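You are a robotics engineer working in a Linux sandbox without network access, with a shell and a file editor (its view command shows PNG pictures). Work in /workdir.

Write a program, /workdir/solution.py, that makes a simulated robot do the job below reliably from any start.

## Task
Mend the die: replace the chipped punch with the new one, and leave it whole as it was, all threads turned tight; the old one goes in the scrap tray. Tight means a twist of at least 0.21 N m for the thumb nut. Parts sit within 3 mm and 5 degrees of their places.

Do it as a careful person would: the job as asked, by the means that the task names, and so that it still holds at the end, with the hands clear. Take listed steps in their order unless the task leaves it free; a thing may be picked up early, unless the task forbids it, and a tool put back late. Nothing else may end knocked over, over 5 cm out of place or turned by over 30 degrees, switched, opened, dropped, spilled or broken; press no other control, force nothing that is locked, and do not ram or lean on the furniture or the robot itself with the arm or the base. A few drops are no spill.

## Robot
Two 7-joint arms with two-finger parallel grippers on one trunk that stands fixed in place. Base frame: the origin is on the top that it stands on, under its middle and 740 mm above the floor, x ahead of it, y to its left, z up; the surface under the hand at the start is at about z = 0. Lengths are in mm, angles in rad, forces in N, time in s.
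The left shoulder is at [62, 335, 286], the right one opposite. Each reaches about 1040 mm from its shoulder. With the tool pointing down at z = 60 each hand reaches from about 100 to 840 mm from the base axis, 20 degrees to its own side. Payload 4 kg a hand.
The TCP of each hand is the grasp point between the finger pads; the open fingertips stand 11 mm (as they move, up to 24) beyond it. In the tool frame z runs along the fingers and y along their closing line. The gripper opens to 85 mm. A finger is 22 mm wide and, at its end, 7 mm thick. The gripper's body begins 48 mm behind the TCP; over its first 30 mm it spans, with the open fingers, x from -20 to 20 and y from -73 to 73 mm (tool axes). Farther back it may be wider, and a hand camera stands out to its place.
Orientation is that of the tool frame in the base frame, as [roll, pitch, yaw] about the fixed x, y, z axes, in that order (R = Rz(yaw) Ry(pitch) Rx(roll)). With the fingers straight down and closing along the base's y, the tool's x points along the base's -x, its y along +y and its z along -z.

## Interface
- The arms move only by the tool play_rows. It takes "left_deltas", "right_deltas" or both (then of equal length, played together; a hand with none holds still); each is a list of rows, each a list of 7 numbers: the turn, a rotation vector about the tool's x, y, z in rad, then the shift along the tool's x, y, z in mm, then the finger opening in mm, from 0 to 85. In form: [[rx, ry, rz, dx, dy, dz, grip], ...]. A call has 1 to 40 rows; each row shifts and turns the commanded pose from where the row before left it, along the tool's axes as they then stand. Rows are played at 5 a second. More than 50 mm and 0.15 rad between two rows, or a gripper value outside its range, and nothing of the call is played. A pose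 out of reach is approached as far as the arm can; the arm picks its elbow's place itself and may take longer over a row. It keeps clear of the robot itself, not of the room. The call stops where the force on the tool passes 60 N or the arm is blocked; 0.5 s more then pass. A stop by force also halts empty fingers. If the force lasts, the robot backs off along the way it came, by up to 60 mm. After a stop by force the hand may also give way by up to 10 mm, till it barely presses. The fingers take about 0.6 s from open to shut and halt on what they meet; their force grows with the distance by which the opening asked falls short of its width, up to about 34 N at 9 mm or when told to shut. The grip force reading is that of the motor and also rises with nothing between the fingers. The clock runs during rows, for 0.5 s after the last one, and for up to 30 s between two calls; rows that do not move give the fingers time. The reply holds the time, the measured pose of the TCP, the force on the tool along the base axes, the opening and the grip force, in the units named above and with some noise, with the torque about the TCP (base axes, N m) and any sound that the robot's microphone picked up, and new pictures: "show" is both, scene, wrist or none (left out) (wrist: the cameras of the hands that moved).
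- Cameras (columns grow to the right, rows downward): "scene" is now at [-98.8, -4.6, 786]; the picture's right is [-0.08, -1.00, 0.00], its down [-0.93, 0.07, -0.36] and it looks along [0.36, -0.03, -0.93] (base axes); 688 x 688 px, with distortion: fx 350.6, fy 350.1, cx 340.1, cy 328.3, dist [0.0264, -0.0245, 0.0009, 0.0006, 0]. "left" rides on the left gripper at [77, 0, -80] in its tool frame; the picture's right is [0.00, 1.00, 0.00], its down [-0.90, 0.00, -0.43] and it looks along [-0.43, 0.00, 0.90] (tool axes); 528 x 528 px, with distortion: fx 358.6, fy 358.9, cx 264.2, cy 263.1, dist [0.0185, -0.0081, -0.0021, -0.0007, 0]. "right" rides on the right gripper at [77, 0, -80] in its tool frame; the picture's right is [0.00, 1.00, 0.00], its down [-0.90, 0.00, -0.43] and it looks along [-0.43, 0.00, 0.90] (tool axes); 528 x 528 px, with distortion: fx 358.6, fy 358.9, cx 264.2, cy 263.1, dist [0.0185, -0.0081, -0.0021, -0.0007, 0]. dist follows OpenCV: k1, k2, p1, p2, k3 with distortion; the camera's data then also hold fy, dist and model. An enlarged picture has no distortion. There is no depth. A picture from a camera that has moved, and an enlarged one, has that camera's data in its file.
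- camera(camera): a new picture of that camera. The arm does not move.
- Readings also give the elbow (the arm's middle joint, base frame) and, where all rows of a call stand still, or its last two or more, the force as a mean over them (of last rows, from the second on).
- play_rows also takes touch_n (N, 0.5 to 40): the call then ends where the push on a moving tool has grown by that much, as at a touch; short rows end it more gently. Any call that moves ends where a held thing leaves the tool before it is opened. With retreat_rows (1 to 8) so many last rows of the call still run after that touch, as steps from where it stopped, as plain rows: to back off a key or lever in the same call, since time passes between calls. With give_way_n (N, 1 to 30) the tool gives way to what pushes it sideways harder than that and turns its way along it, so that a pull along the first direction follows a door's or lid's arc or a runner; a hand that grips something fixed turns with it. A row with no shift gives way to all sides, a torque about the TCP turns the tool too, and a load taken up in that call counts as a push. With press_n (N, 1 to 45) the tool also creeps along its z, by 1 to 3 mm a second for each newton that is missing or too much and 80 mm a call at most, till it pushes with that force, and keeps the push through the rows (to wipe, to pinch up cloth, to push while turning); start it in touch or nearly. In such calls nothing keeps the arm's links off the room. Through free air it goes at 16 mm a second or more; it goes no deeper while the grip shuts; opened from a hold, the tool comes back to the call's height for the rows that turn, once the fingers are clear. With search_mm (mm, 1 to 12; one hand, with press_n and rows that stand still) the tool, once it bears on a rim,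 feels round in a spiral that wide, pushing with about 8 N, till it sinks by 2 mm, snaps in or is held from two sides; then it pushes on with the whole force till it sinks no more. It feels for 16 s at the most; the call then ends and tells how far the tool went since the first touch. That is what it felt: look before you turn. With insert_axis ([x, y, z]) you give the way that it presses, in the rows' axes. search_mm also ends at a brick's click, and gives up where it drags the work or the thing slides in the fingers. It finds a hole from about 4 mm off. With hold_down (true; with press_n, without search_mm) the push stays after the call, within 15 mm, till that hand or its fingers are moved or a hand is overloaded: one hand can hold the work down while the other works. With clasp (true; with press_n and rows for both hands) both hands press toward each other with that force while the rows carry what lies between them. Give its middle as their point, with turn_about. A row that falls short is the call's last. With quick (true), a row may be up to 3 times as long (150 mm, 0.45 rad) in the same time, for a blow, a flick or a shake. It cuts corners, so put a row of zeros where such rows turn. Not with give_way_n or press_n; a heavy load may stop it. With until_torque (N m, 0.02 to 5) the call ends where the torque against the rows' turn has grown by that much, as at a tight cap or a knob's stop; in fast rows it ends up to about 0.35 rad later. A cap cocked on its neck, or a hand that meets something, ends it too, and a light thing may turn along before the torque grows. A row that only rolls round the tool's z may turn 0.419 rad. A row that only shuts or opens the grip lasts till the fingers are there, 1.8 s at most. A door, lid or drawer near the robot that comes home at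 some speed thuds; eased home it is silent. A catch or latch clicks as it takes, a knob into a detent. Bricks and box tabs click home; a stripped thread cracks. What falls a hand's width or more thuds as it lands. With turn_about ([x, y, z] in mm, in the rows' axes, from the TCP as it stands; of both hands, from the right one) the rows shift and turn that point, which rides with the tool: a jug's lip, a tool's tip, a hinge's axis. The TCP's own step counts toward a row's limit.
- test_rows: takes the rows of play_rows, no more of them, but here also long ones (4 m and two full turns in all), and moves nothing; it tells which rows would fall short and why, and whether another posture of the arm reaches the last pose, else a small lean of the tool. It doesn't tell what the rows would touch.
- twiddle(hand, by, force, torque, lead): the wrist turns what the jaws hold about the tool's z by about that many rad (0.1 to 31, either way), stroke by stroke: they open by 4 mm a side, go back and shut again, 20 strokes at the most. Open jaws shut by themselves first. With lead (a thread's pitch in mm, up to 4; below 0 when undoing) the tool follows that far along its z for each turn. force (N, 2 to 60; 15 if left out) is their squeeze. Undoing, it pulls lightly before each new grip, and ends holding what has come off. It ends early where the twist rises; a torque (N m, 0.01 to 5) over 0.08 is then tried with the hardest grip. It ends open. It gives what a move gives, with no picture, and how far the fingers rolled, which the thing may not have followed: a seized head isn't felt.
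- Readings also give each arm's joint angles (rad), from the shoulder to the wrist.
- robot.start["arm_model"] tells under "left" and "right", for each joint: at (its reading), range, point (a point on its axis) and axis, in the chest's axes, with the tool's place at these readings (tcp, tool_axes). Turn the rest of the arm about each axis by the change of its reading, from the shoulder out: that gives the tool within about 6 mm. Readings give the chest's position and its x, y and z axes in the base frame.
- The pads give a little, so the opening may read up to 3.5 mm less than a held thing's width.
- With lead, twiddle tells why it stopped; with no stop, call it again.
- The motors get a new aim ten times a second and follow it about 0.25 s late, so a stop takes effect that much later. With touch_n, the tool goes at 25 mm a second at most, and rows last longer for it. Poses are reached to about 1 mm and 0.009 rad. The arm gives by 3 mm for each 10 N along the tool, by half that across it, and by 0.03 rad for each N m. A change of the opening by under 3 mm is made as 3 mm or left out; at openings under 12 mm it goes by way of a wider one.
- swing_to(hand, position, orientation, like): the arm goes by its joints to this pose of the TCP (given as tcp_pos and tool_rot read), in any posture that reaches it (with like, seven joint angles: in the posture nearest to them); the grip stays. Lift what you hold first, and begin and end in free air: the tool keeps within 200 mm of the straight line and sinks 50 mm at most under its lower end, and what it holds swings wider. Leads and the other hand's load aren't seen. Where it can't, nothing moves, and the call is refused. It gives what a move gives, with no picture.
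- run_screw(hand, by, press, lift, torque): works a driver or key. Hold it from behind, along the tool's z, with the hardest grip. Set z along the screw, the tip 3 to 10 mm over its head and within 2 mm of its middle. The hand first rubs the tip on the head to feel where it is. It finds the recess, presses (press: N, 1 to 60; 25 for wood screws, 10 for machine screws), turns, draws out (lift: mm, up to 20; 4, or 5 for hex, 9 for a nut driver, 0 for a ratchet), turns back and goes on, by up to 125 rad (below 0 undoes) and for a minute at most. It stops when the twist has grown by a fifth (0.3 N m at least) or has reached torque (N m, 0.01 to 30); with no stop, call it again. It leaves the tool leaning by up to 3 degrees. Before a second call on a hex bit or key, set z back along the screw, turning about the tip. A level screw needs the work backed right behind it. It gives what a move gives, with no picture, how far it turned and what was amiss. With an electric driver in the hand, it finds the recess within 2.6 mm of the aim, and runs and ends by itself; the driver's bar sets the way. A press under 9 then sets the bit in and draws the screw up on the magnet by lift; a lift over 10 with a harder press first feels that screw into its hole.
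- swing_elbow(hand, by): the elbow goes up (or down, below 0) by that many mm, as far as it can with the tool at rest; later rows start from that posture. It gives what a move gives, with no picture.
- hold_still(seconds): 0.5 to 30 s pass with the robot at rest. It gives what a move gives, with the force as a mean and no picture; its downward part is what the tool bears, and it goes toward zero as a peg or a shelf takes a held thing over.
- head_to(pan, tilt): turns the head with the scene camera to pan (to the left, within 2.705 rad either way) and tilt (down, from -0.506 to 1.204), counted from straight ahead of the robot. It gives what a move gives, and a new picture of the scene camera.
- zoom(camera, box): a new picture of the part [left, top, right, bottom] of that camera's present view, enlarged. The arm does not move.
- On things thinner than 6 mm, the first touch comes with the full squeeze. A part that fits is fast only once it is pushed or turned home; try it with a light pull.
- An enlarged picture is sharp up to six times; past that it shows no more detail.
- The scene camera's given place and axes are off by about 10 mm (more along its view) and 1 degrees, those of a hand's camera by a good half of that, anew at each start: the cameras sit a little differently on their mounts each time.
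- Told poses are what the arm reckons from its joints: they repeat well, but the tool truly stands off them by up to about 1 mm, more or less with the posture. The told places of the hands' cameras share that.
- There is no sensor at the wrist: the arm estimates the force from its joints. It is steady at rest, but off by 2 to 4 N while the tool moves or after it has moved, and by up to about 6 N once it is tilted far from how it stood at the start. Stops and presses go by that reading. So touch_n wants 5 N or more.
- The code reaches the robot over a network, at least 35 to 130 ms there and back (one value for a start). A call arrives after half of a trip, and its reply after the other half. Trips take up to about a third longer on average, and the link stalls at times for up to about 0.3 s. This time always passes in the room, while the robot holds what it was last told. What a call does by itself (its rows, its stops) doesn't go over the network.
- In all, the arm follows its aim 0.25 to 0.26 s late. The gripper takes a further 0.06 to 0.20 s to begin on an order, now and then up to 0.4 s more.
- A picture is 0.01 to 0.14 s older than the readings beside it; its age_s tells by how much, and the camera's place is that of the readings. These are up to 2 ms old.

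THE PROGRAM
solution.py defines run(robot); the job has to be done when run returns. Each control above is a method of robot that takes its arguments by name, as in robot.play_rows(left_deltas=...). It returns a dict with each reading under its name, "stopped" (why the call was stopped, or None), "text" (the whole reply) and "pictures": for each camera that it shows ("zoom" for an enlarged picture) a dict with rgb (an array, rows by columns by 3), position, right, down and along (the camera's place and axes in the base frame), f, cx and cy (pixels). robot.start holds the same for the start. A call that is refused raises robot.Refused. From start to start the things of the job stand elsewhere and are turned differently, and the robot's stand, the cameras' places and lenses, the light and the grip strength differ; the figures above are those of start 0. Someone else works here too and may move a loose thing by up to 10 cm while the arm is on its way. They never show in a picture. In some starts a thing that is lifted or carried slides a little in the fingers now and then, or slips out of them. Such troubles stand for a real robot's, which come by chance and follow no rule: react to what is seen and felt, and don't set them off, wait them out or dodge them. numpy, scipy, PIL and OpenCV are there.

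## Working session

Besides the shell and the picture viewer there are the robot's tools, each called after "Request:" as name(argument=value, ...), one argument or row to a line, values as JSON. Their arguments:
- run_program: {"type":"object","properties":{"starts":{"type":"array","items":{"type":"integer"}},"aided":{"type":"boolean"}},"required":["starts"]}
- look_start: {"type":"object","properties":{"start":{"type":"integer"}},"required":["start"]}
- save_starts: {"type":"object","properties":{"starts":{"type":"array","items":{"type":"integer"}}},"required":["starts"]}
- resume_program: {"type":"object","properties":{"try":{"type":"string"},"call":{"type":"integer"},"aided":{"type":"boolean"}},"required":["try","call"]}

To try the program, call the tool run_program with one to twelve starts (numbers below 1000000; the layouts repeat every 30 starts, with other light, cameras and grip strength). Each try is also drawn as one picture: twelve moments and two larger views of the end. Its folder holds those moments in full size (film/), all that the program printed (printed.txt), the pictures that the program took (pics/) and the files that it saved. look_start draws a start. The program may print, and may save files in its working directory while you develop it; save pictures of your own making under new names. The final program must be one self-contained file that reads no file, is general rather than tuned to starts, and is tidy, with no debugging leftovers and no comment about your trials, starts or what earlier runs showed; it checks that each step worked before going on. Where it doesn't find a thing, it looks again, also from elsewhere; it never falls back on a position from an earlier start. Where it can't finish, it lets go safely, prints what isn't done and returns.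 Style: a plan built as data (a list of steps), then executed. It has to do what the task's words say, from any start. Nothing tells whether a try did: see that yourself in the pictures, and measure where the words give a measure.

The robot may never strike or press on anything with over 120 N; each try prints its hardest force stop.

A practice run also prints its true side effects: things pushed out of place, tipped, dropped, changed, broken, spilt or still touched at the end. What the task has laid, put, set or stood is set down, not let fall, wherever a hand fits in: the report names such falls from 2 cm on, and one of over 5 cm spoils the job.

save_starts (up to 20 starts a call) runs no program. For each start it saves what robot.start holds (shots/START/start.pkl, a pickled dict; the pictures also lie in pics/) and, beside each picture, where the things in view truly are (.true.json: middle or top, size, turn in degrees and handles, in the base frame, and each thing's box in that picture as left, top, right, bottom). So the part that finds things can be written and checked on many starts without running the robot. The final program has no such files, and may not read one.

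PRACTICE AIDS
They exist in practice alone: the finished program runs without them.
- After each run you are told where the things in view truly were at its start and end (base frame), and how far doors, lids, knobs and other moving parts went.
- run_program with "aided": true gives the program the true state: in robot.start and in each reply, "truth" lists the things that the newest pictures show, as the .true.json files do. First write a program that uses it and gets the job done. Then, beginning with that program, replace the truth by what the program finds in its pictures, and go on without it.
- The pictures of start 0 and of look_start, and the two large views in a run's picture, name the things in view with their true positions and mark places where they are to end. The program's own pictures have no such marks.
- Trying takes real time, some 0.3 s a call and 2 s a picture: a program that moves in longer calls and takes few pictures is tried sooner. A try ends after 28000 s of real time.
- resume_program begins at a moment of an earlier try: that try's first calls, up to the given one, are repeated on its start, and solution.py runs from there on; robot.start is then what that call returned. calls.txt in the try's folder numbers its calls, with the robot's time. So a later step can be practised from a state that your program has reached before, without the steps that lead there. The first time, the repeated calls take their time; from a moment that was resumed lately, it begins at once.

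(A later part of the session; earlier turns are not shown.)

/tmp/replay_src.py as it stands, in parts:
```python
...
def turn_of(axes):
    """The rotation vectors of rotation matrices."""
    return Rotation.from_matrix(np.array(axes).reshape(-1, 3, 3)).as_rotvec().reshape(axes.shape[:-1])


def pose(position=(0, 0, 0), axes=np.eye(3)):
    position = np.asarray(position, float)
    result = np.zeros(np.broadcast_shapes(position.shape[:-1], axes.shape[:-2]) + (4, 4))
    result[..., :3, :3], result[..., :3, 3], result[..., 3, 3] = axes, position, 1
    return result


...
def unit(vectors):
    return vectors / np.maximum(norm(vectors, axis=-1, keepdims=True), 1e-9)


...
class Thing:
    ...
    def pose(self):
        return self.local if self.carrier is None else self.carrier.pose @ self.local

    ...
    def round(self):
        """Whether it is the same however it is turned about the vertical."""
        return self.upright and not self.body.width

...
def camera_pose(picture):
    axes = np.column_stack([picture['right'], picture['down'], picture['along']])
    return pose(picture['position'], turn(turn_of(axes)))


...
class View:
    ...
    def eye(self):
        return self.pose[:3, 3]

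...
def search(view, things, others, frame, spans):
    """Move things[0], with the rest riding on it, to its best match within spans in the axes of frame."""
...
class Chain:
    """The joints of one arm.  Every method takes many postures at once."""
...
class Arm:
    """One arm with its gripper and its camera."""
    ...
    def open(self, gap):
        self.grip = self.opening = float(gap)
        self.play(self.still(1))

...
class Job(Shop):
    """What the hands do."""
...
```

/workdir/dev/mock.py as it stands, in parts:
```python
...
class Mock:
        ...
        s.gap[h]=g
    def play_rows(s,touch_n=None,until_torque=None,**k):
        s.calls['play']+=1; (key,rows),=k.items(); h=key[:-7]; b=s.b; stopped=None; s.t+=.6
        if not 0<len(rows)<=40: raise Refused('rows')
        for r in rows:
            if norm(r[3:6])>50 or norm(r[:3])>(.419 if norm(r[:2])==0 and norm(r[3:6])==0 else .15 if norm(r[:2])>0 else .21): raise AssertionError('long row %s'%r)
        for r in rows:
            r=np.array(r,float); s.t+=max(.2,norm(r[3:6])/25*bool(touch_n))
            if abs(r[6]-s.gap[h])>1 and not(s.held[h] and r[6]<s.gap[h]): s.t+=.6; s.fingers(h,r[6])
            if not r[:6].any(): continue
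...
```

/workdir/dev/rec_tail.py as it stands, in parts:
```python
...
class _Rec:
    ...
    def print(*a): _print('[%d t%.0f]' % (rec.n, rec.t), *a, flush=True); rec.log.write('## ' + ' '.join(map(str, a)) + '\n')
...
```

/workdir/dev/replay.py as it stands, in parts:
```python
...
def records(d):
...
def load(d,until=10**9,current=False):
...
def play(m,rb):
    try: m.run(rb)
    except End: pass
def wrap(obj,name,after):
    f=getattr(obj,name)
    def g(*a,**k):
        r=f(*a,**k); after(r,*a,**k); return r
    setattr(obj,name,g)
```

```bash
cd /workdir; cat > dev/probes.py <<'E'
import sys,re,glob,numpy as np
from scipy.spatial.transform import Rotation
for d in sys.argv[1:]:
    step=None; S={}
    for l in open(d+'/log.txt'):
        if l.startswith('##'): step=l[3:].strip() if not l.startswith('##  ') and not l.startswith('##   ') else step
        elif '<feel<lower' in l and re.search('put in|put back|screw the',step) and not step.startswith('unscrew'):
            m=re.search(r' ([lr]) \[(.*?)\] rot \[(.*?)\]',l); S.setdefault(step,[]).append((m[1],np.array(eval(m[2])),np.array(eval(m[3])),int(l.split()[0])))
    out=[]
    for s,P in S.items():
        R=Rotation.from_euler('xyz',P[-1][2]).as_matrix(); lean=np.degrees(np.arccos(np.clip(-R[2,2],-1,1)))
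        o='%s:%s%d'%(s.split()[-2 if 'screw' not in s else 2][:5],P[0][0],len(P))+('(L%.0f)'%lean if lean>5 else '')
        if len(P)>1: o+='[%.1f %.1f|z%s]'%(*(P[-1][1]-P[0][1])[:2],','.join('%.0f'%(p[1][2]-P[-1][1][2]) for p in P[:-1][:6]))
        out.append(o)
    print(d[5:].replace('_start','_'),' '.join(out))
E
python dev/probes.py runs/016_* runs/017_* runs/018_*
```

```text
016_33 
016_35 new:r1 backi:r1 shank:r1(L15) first:r1 secon:r1
016_36 new:l1 backi:r1 shank:r4[0.1 -0.5|z6,5,7] first:r4[-0.3 -0.7|z8,8,9] secon:l1
016_37 new:r1(L16) backi:l1(L15) shank:l1 first:l1 secon:l8[-0.4 1.3|z8,8,8,8,9,8]
016_38 new:l1 backi:r1 shank:r1 first:l1 secon:l1
016_39 new:l1(L30) backi:l1 shank:l1 first:l2(L16)[-42.3 153.0|z-104] secon:l4[-0.3 0.6|z7,7,8]
016_42 new:l1 backi:l2[-0.6 0.0|z24] shank:r4[1.4 -0.8|z7,7,7] first:r1 secon:l2[-0.8 0.7|z8]
016_44 
016_48 new:l1(L15) backi:l2[89.2 71.4|z-71] first:r20[-3.3 -0.7|z10,10,10,9,10,10] secon:r8[-1.4 -2.8|z9,8,9,8,10,8]
016_49 new:l1(L34) backi:l1 shank:l1 first:l1 secon:l4[-0.1 1.7|z9,8,9]
016_55 new:l1 backi:l1 shank:l4[0.0 0.4|z6,7,6] first:l12[-2.7 1.1|z10,10,10,10,8,9] secon:l8[-0.7 1.3|z9,9,9,4,10,9]
016_56 new:l1(L16) backi:l6[0.0 0.5|z22,23,24,23,25] shank:l1 first:l1 secon:l4[0.7 2.1|z9,9,9]
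017_40 new:r1 backi:l2[0.2 0.4|z23] shank:l1
017_41 new:r25(L9)[-0.3 -2.9|z-2,-2,-2,-1,-1,-1] backi:l1 shank:l1 first:l1 secon:l1
017_45 new:l1 backi:l1 shank:l1 first:l4[-0.3 1.0|z8,8,9] secon:r1
017_46 
017_47 new:r1(L16) backi:l1 shank:l1 first:l4[0.1 1.7|z8,7,9] secon:l8[-1.0 1.5|z9,9,9,7,9,9]
017_50 new:l1(L32) backi:l1 shank:l38[-1.2 -0.6|z6,7,7,7,7,7] first:l1 secon:l2[-0.7 0.8|z8]
017_52 
017_54 new:l1 backi:l5[-0.6 -0.4|z22,23,24,22] shank:l1 first:l4[-0.9 2.3|z9,8,9] secon:l2[-0.9 1.0|z7]
017_57 new:r1(L15) backi:l1 shank:l1 first:l12(L15)[1.8 1.5|z9,9,9,8,8,9] secon:l1
017_58 new:l1 backi:l1 shank:l1 first:l1 secon:l2[-0.1 0.9|z8]
017_59 new:r1(L31) backi:l1 shank:l1 first:l4[-1.2 0.9|z9,9,10] secon:l8[-0.5 2.3|z9,8,9,8,10,10]
017_74 
018_104 new:l2[-99.0 5.1|z-49] backi:l1(L15)
018_60 new:l1 backi:l1 shank:r2[0.1 0.1|z5] first:r1 secon:l1
018_63 new:l1(L14) backi:l1 shank:l1 first:l5[0.4 1.9|z9,7,8,7] secon:l1
018_70 new:l1(L14) backi:l14[0.1 0.2|z18,19,17,24,25,14] shank:l1 first:l3[0.0 0.6|z7,8] secon:l1
018_71 new:r1 backi:l1 shank:l6[-0.4 0.6|z6,7,6,6,6] first:l8(L12)[-3.0 0.4|z9,7,8,8,7,8] secon:l4[-1.4 0.5|z8,7,7]
018_73 new:l1 backi:l2[-0.3 0.1|z13] shank:l4[-0.5 -0.1|z5,5,6] first:l1 secon:l1
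018_75 new:l1 backi:l6[0.1 0.9|z24,22,24,24,26] shank:l10[-1.1 0.3|z6,6,7,6,24,5] first:l8[-0.3 0.9|z8,9,8,7,7,8] secon:l1
018_76 new:r1(L16) backi:l1 shank:l1 first:l3[-0.5 0.2|z8,8] secon:l3[0.7 1.2|z9,9]
018_78 new:l1 backi:l1 shank:l1 first:l1 secon:l2[-0.7 0.7|z8]
018_80 new:l1(L31) backi:l5[0.6 0.2|z6,24,24,22] shank:l1 first:l2[-0.1 0.2|z7] secon:l6[-0.5 2.8|z9,9,8,8,9]
018_81 new:r1 backi:l2[-0.1 0.1|z23] shank:l2[-0.2 0.8|z6] first:l1 secon:r1
018_82 new:r1(L17) backi:l2[0.1 0.5|z24] shank:l5[-0.8 -0.4|z3,6,6,5] first:l1 secon:l2[0.2 0.0|z8]
```

```bash
cd /workdir; grep -n -A400 '## screw the second nut on' runs/018_start80/log.txt | grep '<lower' | cut -c1-170 | sed 's/play_rows//; s/<put<bring//' | head -40; grep -A400 '## screw the second nut on' runs/018_start80/log.txt | grep 'align<strokes' | cut -c1-170 | head -4
```

```text
671-657 t1133.2 R2304 zoom [view<check_hold<lower<put] left [155, 223, 368, 436]  
672-658 t1135.7 R2306  [play<approach<lower<put] l [181.8, -115.5, 144.6] rot [3.14, 0.0, -1.42] F [0.7, 1.6, -1.2] tz 0.12 gap 29.5 gf 43.8  
673-659 t1135.7 R2307 zoom [view<check_hold<lower<put] left [155, 222, 368, 435]  
675-661 t1138.5 R2312  [play<feel<lower<put] l [182.4, -116.0, 140.0] rot [3.14, 0.01, -1.41] F [-0.3, 2.1, -0.1] tz 0.27 gap 29.2 gf 44.2 stopped in row 6 (left
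676-662 t1139.5 R2314  [play<follow<move<lower] l [182.2, -115.6, 145.5] rot [3.14, 0.01, -1.41] F [-0.4, 1.6, -1.0] tz 0.04 gap 29.2 gf 43.7  
677-663 t1139.5 R2315 zoom [view<check_hold<lower<put] left [155, 221, 368, 434]  
682-668 t1145.2 R2323  [play<feel<lower<put] l [182.0, -115.6, 140.0] rot [3.14, 0.0, -1.42] F [-0.3, 1.4, -0.1] tz 0.03 gap 29.2 gf 43.3 stopped in row 5 (left 
683-669 t1146.2 R2325  [play<follow<move<lower] l [182.1, -115.5, 144.6] rot [3.14, 0.0, -1.42] F [0.3, 0.4, -1.8] tz 0.02 gap 29.2 gf 44.0  
684-670 t1146.2 R2325 zoom [view<check_hold<lower<put] left [155, 221, 368, 434]  
686-672 t1148.9 R2330  [play<feel<lower<put] l [182.1, -114.4, 139.2] rot [3.14, 0.0, -1.39] F [0.4, 1.3, 0.0] tz 0.12 gap 29.2 gf 43.2 stopped in row 5 (left ha
687-673 t1149.9 R2332  [play<follow<move<lower] l [182.0, -115.2, 144.9] rot [3.14, 0.0, -1.39] F [-0.4, 1.0, -1.2] tz 0.11 gap 29.2 gf 43.7  
688-674 t1149.9 R2333 zoom [view<check_hold<lower<put] left [154, 222, 368, 436]  
690-676 t1152.8 R2339  [play<feel<lower<put] l [182.2, -114.2, 139.0] rot [3.14, -0.01, -1.43] F [-0.8, 0.4, 0.5] tz 0.15 gap 29.2 gf 44.0 stopped in row 6 (left
691-677 t1153.8 R2341  [play<follow<move<lower] l [182.4, -114.6, 145.3] rot [3.14, -0.01, -1.43] F [0.2, -0.6, -0.9] tz 0.11 gap 29.2 gf 43.9  
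692-678 t1153.8 R2342 zoom [view<check_hold<lower<put] left [155, 221, 369, 435]  
694-680 t1156.5 R2348  [play<feel<lower<put] l [182.4, -115.6, 140.0] rot [3.14, -0.02, -1.41] F [0.3, -0.1, 0.6] tz 0.09 gap 29.2 gf 43.6 stopped in row 5 (left
695-681 t1157.5 R2350  [play<follow<move<lower] l [182.1, -116.4, 144.5] rot [3.14, -0.02, -1.41] F [0.8, -0.4, -1.0] tz 0.04 gap 29.2 gf 43.7  
696-682 t1157.5 R2351 zoom [view<check_hold<lower<put] left [155, 221, 369, 435]  
699-685 t1162.2 R2360  [play<feel<lower<put] l [181.9, -113.2, 131.0] rot [3.14, -0.02, -1.41] F [0.1, 1.2, 0.6] tz 0.16 gap 29.2 gf 43.9 stopped in row 10 (left
```

```bash
cd /workdir; cat > dev/holdlog.py <<'E'
exec(open('/workdir/dev/replay.py').read())
for d in sys.argv[1:]:
    m,rb=load('/workdir/runs/'+d); m.print=lambda *a:None; L=[]
    def drawn(r,job,arm,part,force):
        if r: L.append([part.name,part.carrier is not None,part.local.copy(),[],None])
    def held(r,job,arm): L[-1][3].append(arm.load.local.copy())
    wrap(m.Job,'draw',drawn); wrap(m.Job,'check_hold',held)
    play(m,rb)
    for name,_,l0,ls,_ in L:
        if ls:
            print(d,name[:8],'lean %.0f'%np.degrees(np.arccos(abs(l0[2,2]).clip(0,1))),l0[:3,3].round(1),'d',*[(l-l0)[:3,3].round(1) for l in (ls[0],ls[min(2,len(ls)-1)],ls[-1])],'rot',np.degrees(m.turn_of(ls[-1][:3,:3]@l0[:3,:3].T)).round(1),len(ls),flush=True)
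E
export OMP_NUM_THREADS=1 OPENBLAS_NUM_THREADS=1; (python dev/holdlog.py 018_start80 018_start71 018_start70 > /tmp/h1.txt &  python dev/holdlog.py 018_start75 018_start76 018_start63 > /tmp/h2.txt; wait); cat /tmp/h1.txt /tmp/h2.txt | sed 's/018_start//; s/  */ /g' | sort -k2,2 -s
```

```text
80 backing lean 0 [-0.7 1.1 24.9] d [-0.3 0.3 -0. ] [-1.2 0.8 -0.3] [-1.2 0.8 -0.3] rot [ 0.1 0.3 -0.1] 3
80 backing lean 0 [-0. -0.1 24.9] d [-0.1 1.6 -0.7] [ 1.3 1.3 -0.7] [ 1.1 1.4 -0.6] rot [0.3 0.9 0.2] 7
71 backing lean 0 [ 0.1 -0.2 25.3] d [ 0.4 0.5 -0.2] [ 0.1 0.7 -0.1] [ 0.1 0.7 -0.1] rot [0. 0.3 0.1] 3
71 backing lean 0 [ 0.5 0. 24.4] d [-0.3 0.7 -0.3] [ 0.1 0.4 -0.6] [ 0.1 0.4 -0.6] rot [ 0.1 0.3 -0.1] 3
70 backing lean 0 [-0. 0.9 24.5] d [ 0.3 -0.7 -0.4] [ 0.2 -1.1 -0.5] [ 0.2 -1.1 -0.5] rot [0.1 0.3 0.1] 3
70 backing lean 0 [-0.2 0.4 24.7] d [ 0.3 -0.6 -0.3] [ 0.1 -0.1 3.8] [-0.1 -0.2 8. ] rot [ 0.2 -0.7 0.2] 16
75 backing lean 0 [ 0.1 -0.7 24.2] d [ 0.2 -0.2 -0.4] [-0.7 -0.4 -0.7] [-0.7 -0.4 -0.7] rot [-0.1 0.4 0.2] 3
75 backing lean 0 [ 0.4 -0.6 24.1] d [ 0.3 -0.5 -0.8] [ 1. -0.2 -0.8] [ 1. -0.3 -0.6] rot [-0.2 1. 0. ] 8
76 backing lean 0 [ 1.1 0.4 24.4] d [-0.2 -0.2 -0.4] [-1.7 -1.4 -0.7] [-1.7 -1.4 -0.7] rot [-0. 0.5 0. ] 3
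76 backing lean 0 [-0.3 0.4 24.4] d [-0.3 -1.8 -1.5] [ 1.3 -0.2 -1.1] [ 1.3 -0.2 -1.1] rot [-0. 0.5 0.3] 3
63 backing lean 0 [ 0.3 -0.5 24.9] d [ 0.2 0.1 -0.4] [ 0.7 1.2 -0.9] [ 0.7 1.2 -0.9] rot [-0. 0.5 0.1] 3
63 backing lean 0 [ 0.1 0.6 23.6] d [ 0.3 0.3 -0.7] [-0. -0.4 -0.6] [-0. -0.4 -0.6] rot [-0. 0.6 0. ] 3
80 chipped lean 15 [12.4 -0.5 56.7] d [-0.4 0.2 0.5] [-0.9 0.9 0.6] [-0.9 0.9 0.6] rot [ 0.1 0. -0. ] 3
71 chipped lean 15 [11.8 -0.3 57.1] d [-0.6 0.3 0. ] [-0.8 -0.2 0.6] [-0.8 -0.2 0.6] rot [ 0.6 -0.1 -0.2] 3
70 chipped lean 15 [12.5 0.1 56.6] d [-0.3 0.4 0.2] [-0.4 0.3 0.2] [-0.4 0.3 0.2] rot [ 0.6 0.4 -0.2] 3
75 chipped lean 0 [-0.2 0.7 56.1] d [-0.7 0.6 0. ] [-0.2 -0.4 0.6] [-0.2 -0.4 0.6] rot [ 0.4 -0. 0. ] 3
76 chipped lean 15 [12.1 1.1 57. ] d [-0.4 -0.4 0.2] [-1.1 -1.2 0.6] [-1.1 -1.2 0.6] rot [ 1.3 0.2 -0.3] 3
63 chipped lean 0 [-0.1 0.1 56.2] d [-0.8 0.2 -0.1] [-1.7 0.2 -0.1] [-1.7 0.2 -0.1] rot [ 0.8 0.2 -0. ] 3
80 first nu lean 0 [-0.2 -0.4 26.3] d [-1. -0. -0.4] [-0.6 2.4 -0.1] [-0.6 2.4 -0.1] rot [ 0. 0.3 -0. ] 3
80 first nu lean 0 [ 0.2 0.1 25.8] d [ 0.2 1.4 -0.2] [ 0.2 1.3 -0.3] [ 0.2 1.6 -0.2] rot [ 0.1 -0.3 0. ] 4
71 first nu lean 0 [-0.1 0.9 25.9] d [-0.1 -0.4 0.1] [-1.2 -1. -0.2] [-1.2 -1. -0.2] rot [-0. 0.5 -0. ] 3
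71 first nu lean 15 [ 4.7 0.6 26.9] d [-0.4 -0.2 -0.3] [ 0.2 -0.6 -0.3] [ 0.2 -1. -1.1] rot [ 0.2 -3. -0. ] 10
70 first nu lean 0 [-0.4 -0.1 25.9] d [-0.7 -0.5 -0.8] [-0.1 0.1 -0.4] [-0.1 0.1 -0.4] rot [-0. 0.2 -0. ] 3
70 first nu lean 0 [-0.6 -0.2 25.3] d [ 0. 0.3 -0.1] [ 0.3 1.1 -0.1] [ 0.3 1.2 -0.3] rot [-0.1 0.4 0. ] 5
75 first nu lean 0 [ 0.6 0.5 26. ] d [-0.1 0.2 0.1] [-0.3 -1.5 -0.1] [-0.3 -1.5 -0.1] rot [-0. 0.7 -0. ] 3
75 first nu lean 0 [ 0.4 0.9 25.6] d [ 0.1 -2. -0. ] [-0. -1.6 -0.1] [ 0.3 -1.9 -0.2] rot [-0.2 -0.1 -0. ] 10
76 first nu lean 0 [ 0.4 1.3 26. ] d [-0.4 -0. 0. ] [-0.1 -2.1 0. ] [-0.1 -2.1 0. ] rot [-0. 0.6 0. ] 3
76 first nu lean 0 [-0.2 0.2 25.2] d [ 0. -0.9 -0.1] [-0.1 -1. -0.7] [ 0.2 -1.3 -0.6] rot [-0.2 0.3 0. ] 5
63 first nu lean 0 [ 0.4 -0.5 25.5] d [-0.5 -0.5 0.3] [-1. 1.3 0.3] [-1. 1.3 0.3] rot [ 0.1 0.7 -0. ] 3
63 first nu lean 0 [-0.1 0.2 25.7] d [-0.5 0.6 -0.2] [-1. 0.5 -0.5] [-0.8 0.6 -0.5] rot [0.1 0.4 0. ] 7
80 new punc lean 30 [23.8 0.1 53.5] d [ 0.2 0.1 -0.7] [ 0.6 0.3 -0.9] [ 0.6 0.3 -0.9] rot [-0.7 0.7 0.4] 3
71 new punc lean 0 [ 0.3 0. 56.4] d [ 0.2 -0.3 0.1] [ 0.4 0.1 -0.4] [ 0.4 0.1 -0.4] rot [ 0.5 0.6 -0. ] 3
70 new punc lean 15 [-11.8 0.3 57.6] d [ 0.1 -0.2 -0.2] [ 0.5 -0.8 -0.4] [ 0.5 -0.8 -0.4] rot [0.4 0.6 0.1] 3
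75 new punc lean 0 [-0.4 0.1 56. ] d [ 0.3 -0.3 0. ] [-0. -0.3 -0.2] [-0. -0.3 -0.2] rot [-0.4 0.7 0. ] 3
76 new punc lean 15 [12.1 0.1 56.6] d [-0.1 0.3 -0.5] [ 0.3 0.4 -0.8] [ 0.3 0.4 -0.8] rot [ 1.1 0.7 -0.3] 3
63 new punc lean 15 [-12.1 -0.6 56.7] d [-0.1 0.2 -0.4] [ 2.1 -0.2 -0.1] [ 2.1 -0.2 -0.1] rot [0.7 0.9 0.2] 3
80 second n lean 0 [-0.1 -0.2 26.2] d [-0.9 -0.5 -0.1] [-1.2 1.6 -0.2] [-1.2 1.6 -0.2] rot [ 0.1 1.3 -0. ] 3
80 second n lean 0 [-0. 0.5 25.5] d [-0.1 0.9 -0.2] [0.4 1.1 0. ] [ 0.5 1. -0.5] rot [ 0.1 -1. 0. ] 8
71 second n lean 0 [-0.6 0.5 25.8] d [-0.3 -0.3 0.1] [-1.4 -0. -0.2] [-1.4 -0. -0.2] rot [ 0.1 0.4 -0. ] 3
71 second n lean 0 [ 0.1 0.4 25.9] d [-0.8 -0.3 -0.3] [-1.2 0.2 -0.3] [-1.2 0.1 -0.3] rot [ 0. -0.2 0. ] 6
70 second n lean 0 [ 0.1 -0.1 26.5] d [0.3 0. 0.1] [-1.3 -0.2 -0.4] [-1.3 -0.2 -0.4] rot [ 0. 0.8 -0. ] 3
70 second n lean 0 [-0. 0.6 24.7] d [-0.1 -0.8 -0.1] [-0.4 0.2 -0.4] [-0.4 0.2 -0.4] rot [0. 0.2 0. ] 3
75 second n lean 0 [ 0.1 0.4 25.8] d [0. 0.4 0.6] [ 0.1 -1.4 0.6] [ 0.1 -1.4 0.6] rot [-0. 0.7 0. ] 3
75 second n lean 0 [-0.2 -0.3 26.2] d [ 0.2 -0.4 -0.1] [ 0.5 -0.5 -0.2] [ 0.5 -0.5 -0.2] rot [0. 0.2 0. ] 3
76 second n lean 0 [ 0.6 1.3 25.4] d [-0.1 -0.3 0.2] [ 0.9 -1.1 0.4] [ 0.9 -1.1 0.4] rot [ 0.1 0.8 -0. ] 3
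76 second n lean 0 [ 0.1 0.3 25.6] d [-0.1 -0.6 -0.1] [-0.2 -1.2 -0.4] [-0. -1.1 -0.5] rot [-0. 0.3 -0. ] 5
63 second n lean 0 [-0.3 -0. 25.8] d [-0.3 -0.9 0. ] [-1.5 0.5 -0.1] [-1.5 0.5 -0.1] rot [ 0.1 1.1 -0. ] 3
63 second n lean 0 [ 1. -1.1 25.1] d [-0.5 1.4 0.1] [-0.6 1.5 -0.1] [-0.6 1.5 -0.1] rot [-0.1 1. 0. ] 3
80 shank pl lean 0 [ 0.3 1.1 23.9] d [ 0. -0. 0.3] [-2.3 0. 0.3] [-2.3 0. 0.3] rot [ 0.2 0.4 -0.1] 3
80 shank pl lean 0 [-0.1 0.2 24.6] d [-0. 0.8 -0.2] [ 2.5 0.8 -0.3] [ 2.5 0.8 -0.3] rot [0.4 0.5 0.4] 3
71 shank pl lean 0 [-0.4 0.2 24.5] d [-1.1 0.5 0.7] [ 0.3 -1.2 5.8] [ 0.3 -1.2 5.8] rot [ 0.5 -0.5 0.2] 3
71 shank pl lean 0 [-0.4 0. 24.3] d [-0.4 -0.5 0.5] [-1.2 0.1 -0. ] [-1.6 0.5 0.1] rot [0.3 0.3 0. ] 8
70 shank pl lean 0 [-0.2 0.2 24.3] d [0.1 0.2 0.2] [0.1 0.7 0.2] [0.1 0.7 0.2] rot [0. 0.1 0. ] 3
70 shank pl lean 0 [-0.3 0.9 24.7] d [ 0.1 -0. 0.2] [-0.7 -0.6 -0.2] [-0.7 -0.6 -0.2] rot [0. 0.3 0.1] 3
75 shank pl lean 0 [-0.7 -0.3 24.6] d [-0.2 -0.3 -0.2] [-1.1 -0.2 -0.7] [-1.1 -0.2 -0.7] rot [-0. 0.1 -0. ] 3
75 shank pl lean 0 [-0. 0. 23.8] d [-0.2 -0.5 -0.2] [ 0.9 -0.7 -0.1] [ 0.7 -0.9 0.4] rot [-0. 0.3 0.2] 12
76 shank pl lean 0 [-0.1 0.3 24.4] d [-0.3 -0.3 0.2] [-1.7 -1.2 -0.3] [-1.7 -1.2 -0.3] rot [0.1 0.1 0.2] 3
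76 shank pl lean 0 [ 0.1 -0.2 24. ] d [ 0.2 -0.9 -0.5] [ 1.9 0.5 -0.9] [ 1.9 0.5 -0.9] rot [0. 0.4 0.2] 3
63 shank pl lean 0 [-0.7 -0.2 24.8] d [-0.1 0.1 0.2] [ 0.9 1.1 -0.2] [ 0.9 1.1 -0.2] rot [-0.2 0.2 0.2] 3
63 shank pl lean 0 [ 0. 0.2 24.8] d [-0.4 0.8 0.3] [-1.5 -0.2 0.3] [-1.5 -0.2 0.3] rot [-0.2 0.4 -0. ] 3
```

```bash
cd /workdir; cat > /tmp/a.py <<'E'
exec(open('/workdir/dev/replay.py').read())
import types
m=types.ModuleType('sol'); sys.modules['sol']=m; exec(''.join(open(f).read() for f in sorted(glob.glob('/workdir/src/[a-z]_*.py'))),m.__dict__)
from collections import defaultdict
D=defaultdict(list)
for d in sorted(glob.glob('runs/018_*')):
    R=records(d); rd={}; L={}
    for l in open(d+'/log.txt'):
        if l[0].isdigit(): L[int(l.split()[0])]=re.search(r'\[(.*?)\]',l)[1]
    P=lambda h:m.pose(rd[h+'_tcp_pos'],m.Rotation.from_euler('xyz',rd[h+'_tool_rot']).as_matrix())
    for n,(name,k,r) in enumerate(R):
        if not isinstance(r,dict): continue
        rd.update({a:b for a,b in r.items() if a.startswith(('left','right'))})
        if n==0: M={h:np.linalg.inv(P(h))@m.camera_pose(r['pictures'][h]) for h in('left','right')}
        if name in('play_rows','swing_to'): last=L[n]
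        if name=='zoom' and k['camera']!='scene':
            h=k['camera']; T=m.camera_pose(r['pictures']['zoom'])@np.linalg.inv(M[h]); e=np.linalg.inv(P(h))@T
            D['<'.join(last.split('<')[:4]),L[n].split('<')[1]].append(np.r_[e[:3,3],1000*m.turn_of(e[:3,:3])])
for k,v in sorted(D.items()): v=np.array(v); print(k,len(v),'rms',np.sqrt((v**2).mean(0)).round(1),'max',np.abs(v).max(0).round(1))
E
OMP_NUM_THREADS=1 python /tmp/a.py
```

```text
Traceback (most recent call last):
  File "/tmp/a.py", line 9, in <module>
    if l[0].isdigit(): L[int(l.split()[0])]=re.search(r'\[(.*?)\]',l)[1]
                                            ~~~~~~~~~~~~~~~~~~~~~~~~~^^^
TypeError: 'NoneType' object is not subscriptable
```

```bash
cd /workdir; sed -i "s/if l\[0\].isdigit(): L/if l[0].isdigit() and '[' in l and l.split()[1][0]=='t': L/" /tmp/a.py; OMP_NUM_THREADS=1 python /tmp/a.py
```

```text
('play<approach<lower<put', 'check_hold') 118 rms [1.  1.  0.2 1.4 1.7 0.9] max [2.4 2.  0.7 4.5 5.2 2.1]
('play<approach<straddle<reach_nut', 'locate') 47 rms [1.1 0.8 0.2 1.5 1.6 0.9] max [2.3 1.7 0.6 4.3 4.  2.1]
('play<approach<straddle<take', 'locate') 99 rms [1.  0.9 0.2 1.3 1.6 0.9] max [2.1 1.8 0.5 3.7 5.3 2.6]
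('play<feel<lift<draw', 'check_hold') 119 rms [1.1 1.  0.2 1.3 1.6 0.8] max [2.4 1.9 0.6 4.  5.  2. ]
('play<feel<recover', 'check_hold') 1 rms [0.2 1.1 0.4 0.5 0.6 0.5] max [0.2 1.1 0.4 0.5 0.6 0.5]
('play<follow<move<lower', 'check_hold') 84 rms [1.1 0.8 0.2 1.2 1.1 0.9] max [2.1 1.8 0.6 2.5 4.5 2. ]
('play<follow<move<put', 'locate') 119 rms [1.  0.9 0.2 1.3 1.7 0.8] max [2.3 2.  0.6 3.7 5.6 2. ]
('play<follow<move<screw_down', 'locate') 22 rms [0.9 0.6 0.2 1.4 1.3 0.9] max [2.1 1.6 0.6 2.9 2.6 1.7]
('play<follow<move<travel', 'calibrate') 11 rms [0.8 0.6 0.2 1.1 1.4 1.4] max [1.5 1.3 0.4 2.3 3.7 2.4]
('play<follow<move<travel', 'check_hold') 12 rms [0.8 0.7 0.2 1.6 1.1 1. ] max [1.6 1.5 0.4 3.1 2.7 1.8]
('play<follow<move<travel', 'inspect') 1 rms [0.1 0.7 0.3 0.2 0.4 0.7] max [0.1 0.7 0.3 0.2 0.4 0.7]
('play<follow<move<travel', 'locate') 34 rms [1.1 0.7 0.3 1.5 1.4 2. ] max [ 2.   1.4  0.6  3.6  3.2 10.3]
('play<follow<move<travel', 'look_below') 5 rms [0.8 0.9 0.2 0.9 0.8 0.4] max [1.6 1.6 0.4 1.3 1.  0.7]
('play<follow<move<travel', 'sweep') 1 rms [0.5 0.8 0.1 0.9 1.4 1.5] max [0.5 0.8 0.1 0.9 1.4 1.5]
('play<roll<strokes<screw_down', 'locate') 208 rms [0.7 0.8 0.2 1.4 1.6 1.3] max [2.5 2.  0.8 3.4 4.5 3.8]
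('play<roll<strokes<unscrew', 'locate') 194 rms [1.2 1.  0.2 1.5 1.4 1. ] max [2.5 2.2 0.7 3.8 3.6 3.2]
('swing<travel<get_over<hover', 'locate') 203 rms [1.  0.9 0.3 1.5 1.9 1.5] max [ 2.4  2.1  0.8  4.4  6.6 11.2]
('swing<travel<get_over<put', 'check_hold') 61 rms [1.2 1.  0.3 1.5 1.7 1.6] max [2.2 2.1 0.6 4.3 5.1 8.6]
('swing<travel<get_over<put', 'locate') 38 rms [1.2 1.  0.3 1.4 1.7 1.2] max [2.2 2.  0.6 3.4 5.1 3.2]
('swing<travel<get_over<put', 'look_below') 23 rms [1.1 0.9 0.2 1.5 1.6 1. ] max [1.9 2.  0.4 4.3 4.5 2.1]
('swing<travel<travel<calibrate', 'calibrate') 81 rms [0.9 0.8 0.2 1.4 1.6 1. ] max [2.3 2.1 0.6 3.9 5.3 2.3]
('swing<travel<travel<look_at', 'inspect') 16 rms [1.1 0.9 0.3 1.7 1.3 0.7] max [1.8 1.8 0.5 3.4 2.9 1.5]
('swing<travel<travel<look_at', 'locate') 17 rms [1.1 0.9 0.3 1.6 1.2 0.6] max [1.9 1.7 1.1 3.1 2.7 1. ]
('swing<travel<travel<look_at', 'sweep') 7 rms [0.9 1.  0.4 1.6 1.1 0.8] max [1.7 1.8 0.8 3.1 1.6 1.3]
('swing<travel<travel<look_below', 'check_hold') 45 rms [1.  1.  0.4 1.3 1.8 1.7] max [2.4 2.1 1.1 2.7 5.5 9.7]
('swing<travel<travel<look_below', 'locate') 22 rms [1.1 0.9 0.3 1.2 1.9 1.2] max [2.1 1.8 0.7 3.  4.5 3.9]
('swing<travel<travel<look_below', 'look_below') 22 rms [0.9 1.  0.3 1.5 1.9 0.6] max [2.5 1.7 0.7 2.6 5.  1.4]
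```

```bash
cd /workdir; cat > /tmp/a.py <<'E'
exec(open('/workdir/dev/replay.py').read())
import types
m=types.ModuleType('sol'); sys.modules['sol']=m; exec(''.join(open(f).read() for f in sorted(glob.glob('/workdir/src/[a-z]_*.py'))),m.__dict__)
from collections import defaultdict
for d in sorted(glob.glob('runs/018_*'))[:8]:
    R=records(d); rd={}; D=defaultdict(list)
    P=lambda h:m.pose(rd[h+'_tcp_pos'],m.Rotation.from_euler('xyz',rd[h+'_tool_rot']).as_matrix())
    for n,(name,k,r) in enumerate(R):
        if not isinstance(r,dict): continue
        rd.update({a:b for a,b in r.items() if a.startswith(('left','right'))})
        if n==0: M={h:np.linalg.inv(P(h))@m.camera_pose(r['pictures'][h]) for h in('left','right')}; ch={h:m.Chain(r['arm_model'][h],r['chest position']) for h in M}
        if name=='zoom' and k['camera']!='scene':
            h=k['camera']; D[h].append((P(h),m.camera_pose(r['pictures']['zoom'])))
    for h,v in D.items():
        T=np.array([a for a,b in v]); C=np.array([b for a,b in v])
        A=np.concatenate([T[:,:3,:3],np.broadcast_to(np.eye(3),(len(T),3,3))],-1).reshape(-1,6); y=(C-T)[:,:3,3].ravel()
        x=np.linalg.lstsq(A,y,rcond=None)[0]; res=(y-A@x).reshape(-1,3)
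        x0=np.linalg.lstsq(A[:,:3],y,rcond=None)[0]; res0=(y-A[:,:3]@x0).reshape(-1,3)
        print(d[9:],h,len(v),'M',M[h][:3,3],'m',x[:3],'delta',x[3:],'res',res.std(0),'| plain',x0,res0.std(0))
E
OMP_NUM_THREADS=1 python /tmp/a.py
```

```text
start104 left 108 M [ 77.8   -0.76 -79.4 ] m [ 76.93  -0.01 -79.99] delta [-0.6  -0.69 -0.8 ] res [0.19 0.16 0.2 ] | plain [ 77.15  -0.04 -79.15] [0.29 0.26 0.21]
start60 right 80 M [ 76.64   0.83 -80.35] m [ 76.98   0.01 -69.27] delta [ 0.44  0.66 10.97] res [0.25 0.23 0.21] | plain [ 77.18   0.01 -80.25] [0.27 0.3  0.21]
start60 left 48 M [ 76.4    0.42 -79.2 ] m [ 76.97   0.04 -77.9 ] delta [0.83 0.88 1.04] res [0.2  0.21 0.19] | plain [ 76.62  -0.04 -78.95] [0.3  0.33 0.19]
start63 left 95 M [ 77.44   0.87 -78.95] m [ 76.91  -0.05 -80.13] delta [-0.84  0.69 -1.06] res [0.19 0.16 0.23] | plain [ 76.54   0.28 -79.06] [0.36 0.34 0.23]
start63 right 36 M [ 77.3    0.23 -80.2 ] m [ 76.93   0.01 -66.99] delta [-0.58  0.43 13.25] res [0.18 0.17 0.15] | plain [ 76.91   0.19 -80.25] [0.22 0.21 0.15]
start70 left 114 M [ 77.24   0.77 -79.35] m [ 76.9   -0.06 -79.71] delta [-0.5   0.53 -0.42] res [0.24 0.23 0.25] | plain [ 76.55  -0.12 -79.31] [0.27 0.36 0.25]
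start70 right 24 M [ 77.5   0.5 -80.1] m [ 76.86   0.07 -80.5 ] delta [-0.43  0.24 -0.32] res [0.23 0.16 0.15] | plain [ 76.68   0.23 -80.14] [0.28 0.21 0.17]
start71 left 110 M [ 76.96   0.6  -79.25] m [ 76.91  -0.07 -80.36] delta [ 0.04  0.75 -1.  ] res [0.27 0.2  0.27] | plain [ 76.62  -0.34 -79.34] [0.37 0.33 0.28]
start71 right 36 M [ 76.86   0.64 -80.15] m [ 76.93   0.09 -76.73] delta [0.   0.52 3.44] res [0.22 0.15 0.2 ] | plain [ 76.87   0.13 -80.17] [0.23 0.16 0.2 ]
start73 left 91 M [ 77.8   -0.28 -79.2 ] m [ 76.93  -0.04 -79.64] delta [-0.9  -0.32 -0.5 ] res [0.22 0.25 0.23] | plain [ 76.99   0.48 -79.14] [0.46 0.31 0.23]
start73 right 38 M [ 77.5   -0.18 -80.2 ] m [ 76.91   0.07 -74.95] delta [-0.51 -0.3   5.26] res [0.21 0.23 0.21] | plain [ 76.98   0.12 -80.21] [0.21 0.24 0.21]
start75 left 108 M [ 76.2   0.1 -79.2] m [ 76.99  -0.02 -74.84] delta [0.88 0.09 4.33] res [0.21 0.18 0.21] | plain [ 77.19  -0.46 -79.16] [0.39 0.3  0.21]
start75 right 37 M [ 76.36  -0.   -80.15] m [ 76.81   0.05 -66.2 ] delta [ 0.56  0.05 13.98] res [0.22 0.19 0.16] | plain [ 76.69  -0.08 -80.19] [0.25 0.24 0.16]
start76 left 97 M [ 76.1   -0.23 -79.1 ] m [ 76.92  -0.04 -80.29] delta [ 1.08 -0.31 -1.27] res [0.18 0.2  0.22] | plain [ 77.22  -0.16 -79.02] [0.29 0.31 0.22]
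start76 right 31 M [ 76.3   -0.15 -80.5 ] m [ 76.86   0.11 -80.27] delta [ 0.72 -0.19 -0.04] res [0.17 0.19 0.15] | plain [ 77.26   0.02 -80.32] [0.26 0.34 0.17]
```

```bash
cd /workdir; cat > dev/inserr.py <<'E'
exec(open('/workdir/dev/replay.py').read())
for d in sys.argv[1:]:
    m,rb=load('/workdir/runs/'+d); m.print=lambda *a:None; st={}
    L=m.Job.lower; AL=m.Arm.align
    def align(s,goal):
        st.setdefault('goals',[]).append(goal); AL(s,goal); st.setdefault('at',[]).append(s.pose)
    def lower(job,arm,carrier,target,drop):
        st.clear(); part=arm.load; L(job,arm,carrier,target,drop)
        if carrier is job.bench.die:
            g=(carrier.pose@target)@np.linalg.inv(part.local); e=(np.linalg.inv(g)@arm.pose)[:3,3]
            out=m.unit((g[:3,3]-arm.chain.shoulder)*(1,1,0))@g[:3,:3]
            print(d[9:],part.name[:6],arm.name[0],len(st['goals']),'err',e.round(1),'yaw %.1f'%np.degrees(m.turn_of((np.linalg.inv(g)@arm.pose)[:3,:3])[2]),'outward',out[:2].round(1),flush=True)
    m.Arm.align=align; m.Job.lower=lower
    def loc(r,job,arm,thing,colour=None):
        if thing in job.bench.nuts and thing.carrier is job.bench.die and sys._getframe(2).f_code.co_name in('straddle','put'):
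            print(d[9:],'  seen',sys._getframe(2).f_code.co_name[:3],thing.name[:6],arm.name[0],((thing.pose-job.bench.die.pose@thing.seat)[:3,3]@arm.pose[:3,:3]).round(1),flush=True)
    wrap(m.Job,'locate',loc)
    play(m,rb)
E
export OMP_NUM_THREADS=1 OPENBLAS_NUM_THREADS=1; (python dev/inserr.py 018_start80 018_start71 018_start70 018_start78 018_start60 > /tmp/h1.txt &  python dev/inserr.py 018_start75 018_start76 018_start63 018_start73 018_start81 > /tmp/h2.txt; wait); cat /tmp/h1.txt /tmp/h2.txt | sed 's/start//; s/  */ /g' | grep -v seen | sort -k2,2 -s;  cat /tmp/h1.txt /tmp/h2.txt | sed 's/start//; s/  */ /g' | grep 'seen put' | cut -d' ' -f1,5- | paste - - - -
```

```text
80 backin l 5 err [-1.2 0.5 -0.9] yaw -0.2 outward [ 0.3 -1. ]
71 backin l 1 err [-0.1 -0.4 -0.9] yaw -0.1 outward [ 1. -0.1]
70 backin l 14 err [-0.7 -0.7 -0.7] yaw -0.2 outward [0.9 0.4]
78 backin l 1 err [ 0.2 -0.4 -0.3] yaw -0.3 outward [0.9 0.4]
60 backin l 1 err [ 0.7 -0.4 -2. ] yaw -0.2 outward [ 0.3 -1. ]
75 backin l 6 err [-1. -0. -0.6] yaw -0.3 outward [0.9 0.4]
76 backin l 1 err [ 0.2 -0.3 -1. ] yaw 0.1 outward [0.3 0.9]
63 backin l 1 err [-0. 0.1 -0.6] yaw -0.0 outward [0.8 0.6]
73 backin l 2 err [-0.2 0.5 -0.7] yaw -0.3 outward [ 1. -0.3]
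81 backin l 2 err [ 0.2 0.7 -0.8] yaw 0.3 outward [ 0.9 -0.3]
80 first l 2 err [-0.4 0.6 -0.2] yaw 0.1 outward [0.9 0.4]
71 first l 8 err [-1.3 -0.1 -0.8] yaw -0.1 outward [0.3 0.9]
70 first l 3 err [-1. 0.2 0.1] yaw -1.5 outward [ 1. -0.1]
78 first l 1 err [-0.7 0.3 0.2] yaw 0.3 outward [0.3 0.9]
60 first r 1 err [-1.3 -0.5 -0.1] yaw 0.0 outward [ 1. -0.]
75 first l 8 err [-0.8 -0.7 -0.2] yaw 0.0 outward [ 1. -0.1]
76 first l 3 err [-0.7 0.1 0.1] yaw -0.9 outward [1. 0.3]
63 first l 5 err [-0.7 -0.1 -0.5] yaw 0.0 outward [ 1. -0.1]
73 first l 1 err [-0.5 0.2 0.3] yaw 0.0 outward [ 1. -0.1]
81 first l 1 err [-0.1 1.1 -0.2] yaw -0.2 outward [ 1. -0.]
80 new pu l 1 err [-0.6 0.1 -0.4] yaw 0.2 outward [-0.2 1. ]
71 new pu r 1 err [-0.1 0.2 -0.3] yaw -0.2 outward [0.9 0.3]
70 new pu l 1 err [-0.1 -0.2 -0.5] yaw 0.1 outward [0.9 0.4]
78 new pu l 1 err [ 0.2 0. -0.2] yaw 0.1 outward [1. 0.1]
60 new pu l 1 err [-0.4 -0.2 -1.3] yaw -0.2 outward [ 0.3 -1. ]
75 new pu l 1 err [-0.4 0.4 0. ] yaw 0.2 outward [0.9 0.4]
76 new pu r 1 err [-0.4 0. -0.7] yaw 0.1 outward [ 0.7 -0.7]
63 new pu l 1 err [-0.6 -0.3 -0.3] yaw 0.2 outward [-0.8 -0.6]
73 new pu l 1 err [-0.4 0.4 -0.5] yaw -0.2 outward [ 1. -0.3]
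81 new pu r 1 err [-0.4 0.4 0.3] yaw 0.0 outward [1. 0.2]
80 second l 6 err [-1.5 -0. -0.6] yaw 0.1 outward [ 1. -0.1]
71 second l 4 err [-0.3 0.6 -0.4] yaw 1.0 outward [ 1. -0.]
70 second l 1 err [-0.5 0.3 -0.3] yaw -0.1 outward [1. 0.1]
78 second l 2 err [-0.7 -0.2 0.1] yaw 0.2 outward [1. 0.1]
60 second l 1 err [-0.4 -0.4 -0.9] yaw -0.2 outward [1. 0.1]
75 second l 1 err [-0.3 -0.4 0. ] yaw 0.1 outward [1. 0.]
76 second l 3 err [-1. -0.9 -0.5] yaw -1.0 outward [1. 0.1]
63 second l 1 err [-0.9 -0.4 0.3] yaw -0.4 outward [1. 0.1]
73 second l 1 err [-0.3 0.5 0. ] yaw 0.1 outward [1. 0.]
81 second r 1 err [-0.6 0.4 0.1] yaw -0.2 outward [ 1. -0.1]
80 shank l 1 err [ 0.3 0.5 -0.7] yaw 0.2 outward [ 0.3 -1. ]
71 shank l 6 err [-1. 0.4 0.1] yaw -0.2 outward [ 1. -0.1]
70 shank l 1 err [-0.3 -0. 0.2] yaw -0.1 outward [0.9 0.4]
78 shank l 1 err [ 0. -0.3 -0.2] yaw -0.0 outward [0.9 0.4]
60 shank r 2 err [-0.5 0.5 -0.2] yaw 0.0 outward [ 0.9 -0.5]
75 shank l 10 err [-1.7 0.2 0.2] yaw 0.2 outward [0.9 0.4]
76 shank l 1 err [-0.5 -0. -0.9] yaw -0.2 outward [0.3 0.9]
63 shank l 1 err [-0.1 0.3 0.2] yaw -0.2 outward [0.8 0.6]
73 shank l 4 err [-1.1 0.2 -1.1] yaw 0.9 outward [ 1. -0.3]
81 shank l 2 err [-0.8 -0. -0.4] yaw -0.2 outward [ 0.9 -0.3]
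80 l [-0.2 0.2 -0.5]	80 l [ 0.2 -0.2 -2.6]	71 l [-0.8 -0.5 -0.3]	71 l [-0.5 0.6 -0.2]
70 l [-0.5 -0.1 -0.4]	70 l [-0.1 -0.2 -0.2]	78 l [-0.3 0.1 -0.1]	78 l [-0.4 -0.1 -0. ]
60 r [-0.5 -0.3 -0.6]	60 l [-0.2 -0.4 -0.7]	75 l [-0.8 -0.3 -0.5]	75 l [-0.3 -0.6 0. ]
76 l [-0.4 0.5 -0.4]	76 l [-0.7 -0.7 -0.5]	63 l [-0.5 -0.4 -0.1]	63 l [-0.7 -0.5 -0.2]
73 l [-0.4 0. -0.1]	73 l [-0.4 0.1 -0.3]	81 l [-0. 0.3 0. ]	81 r [-0.3 0. 0.2]
```

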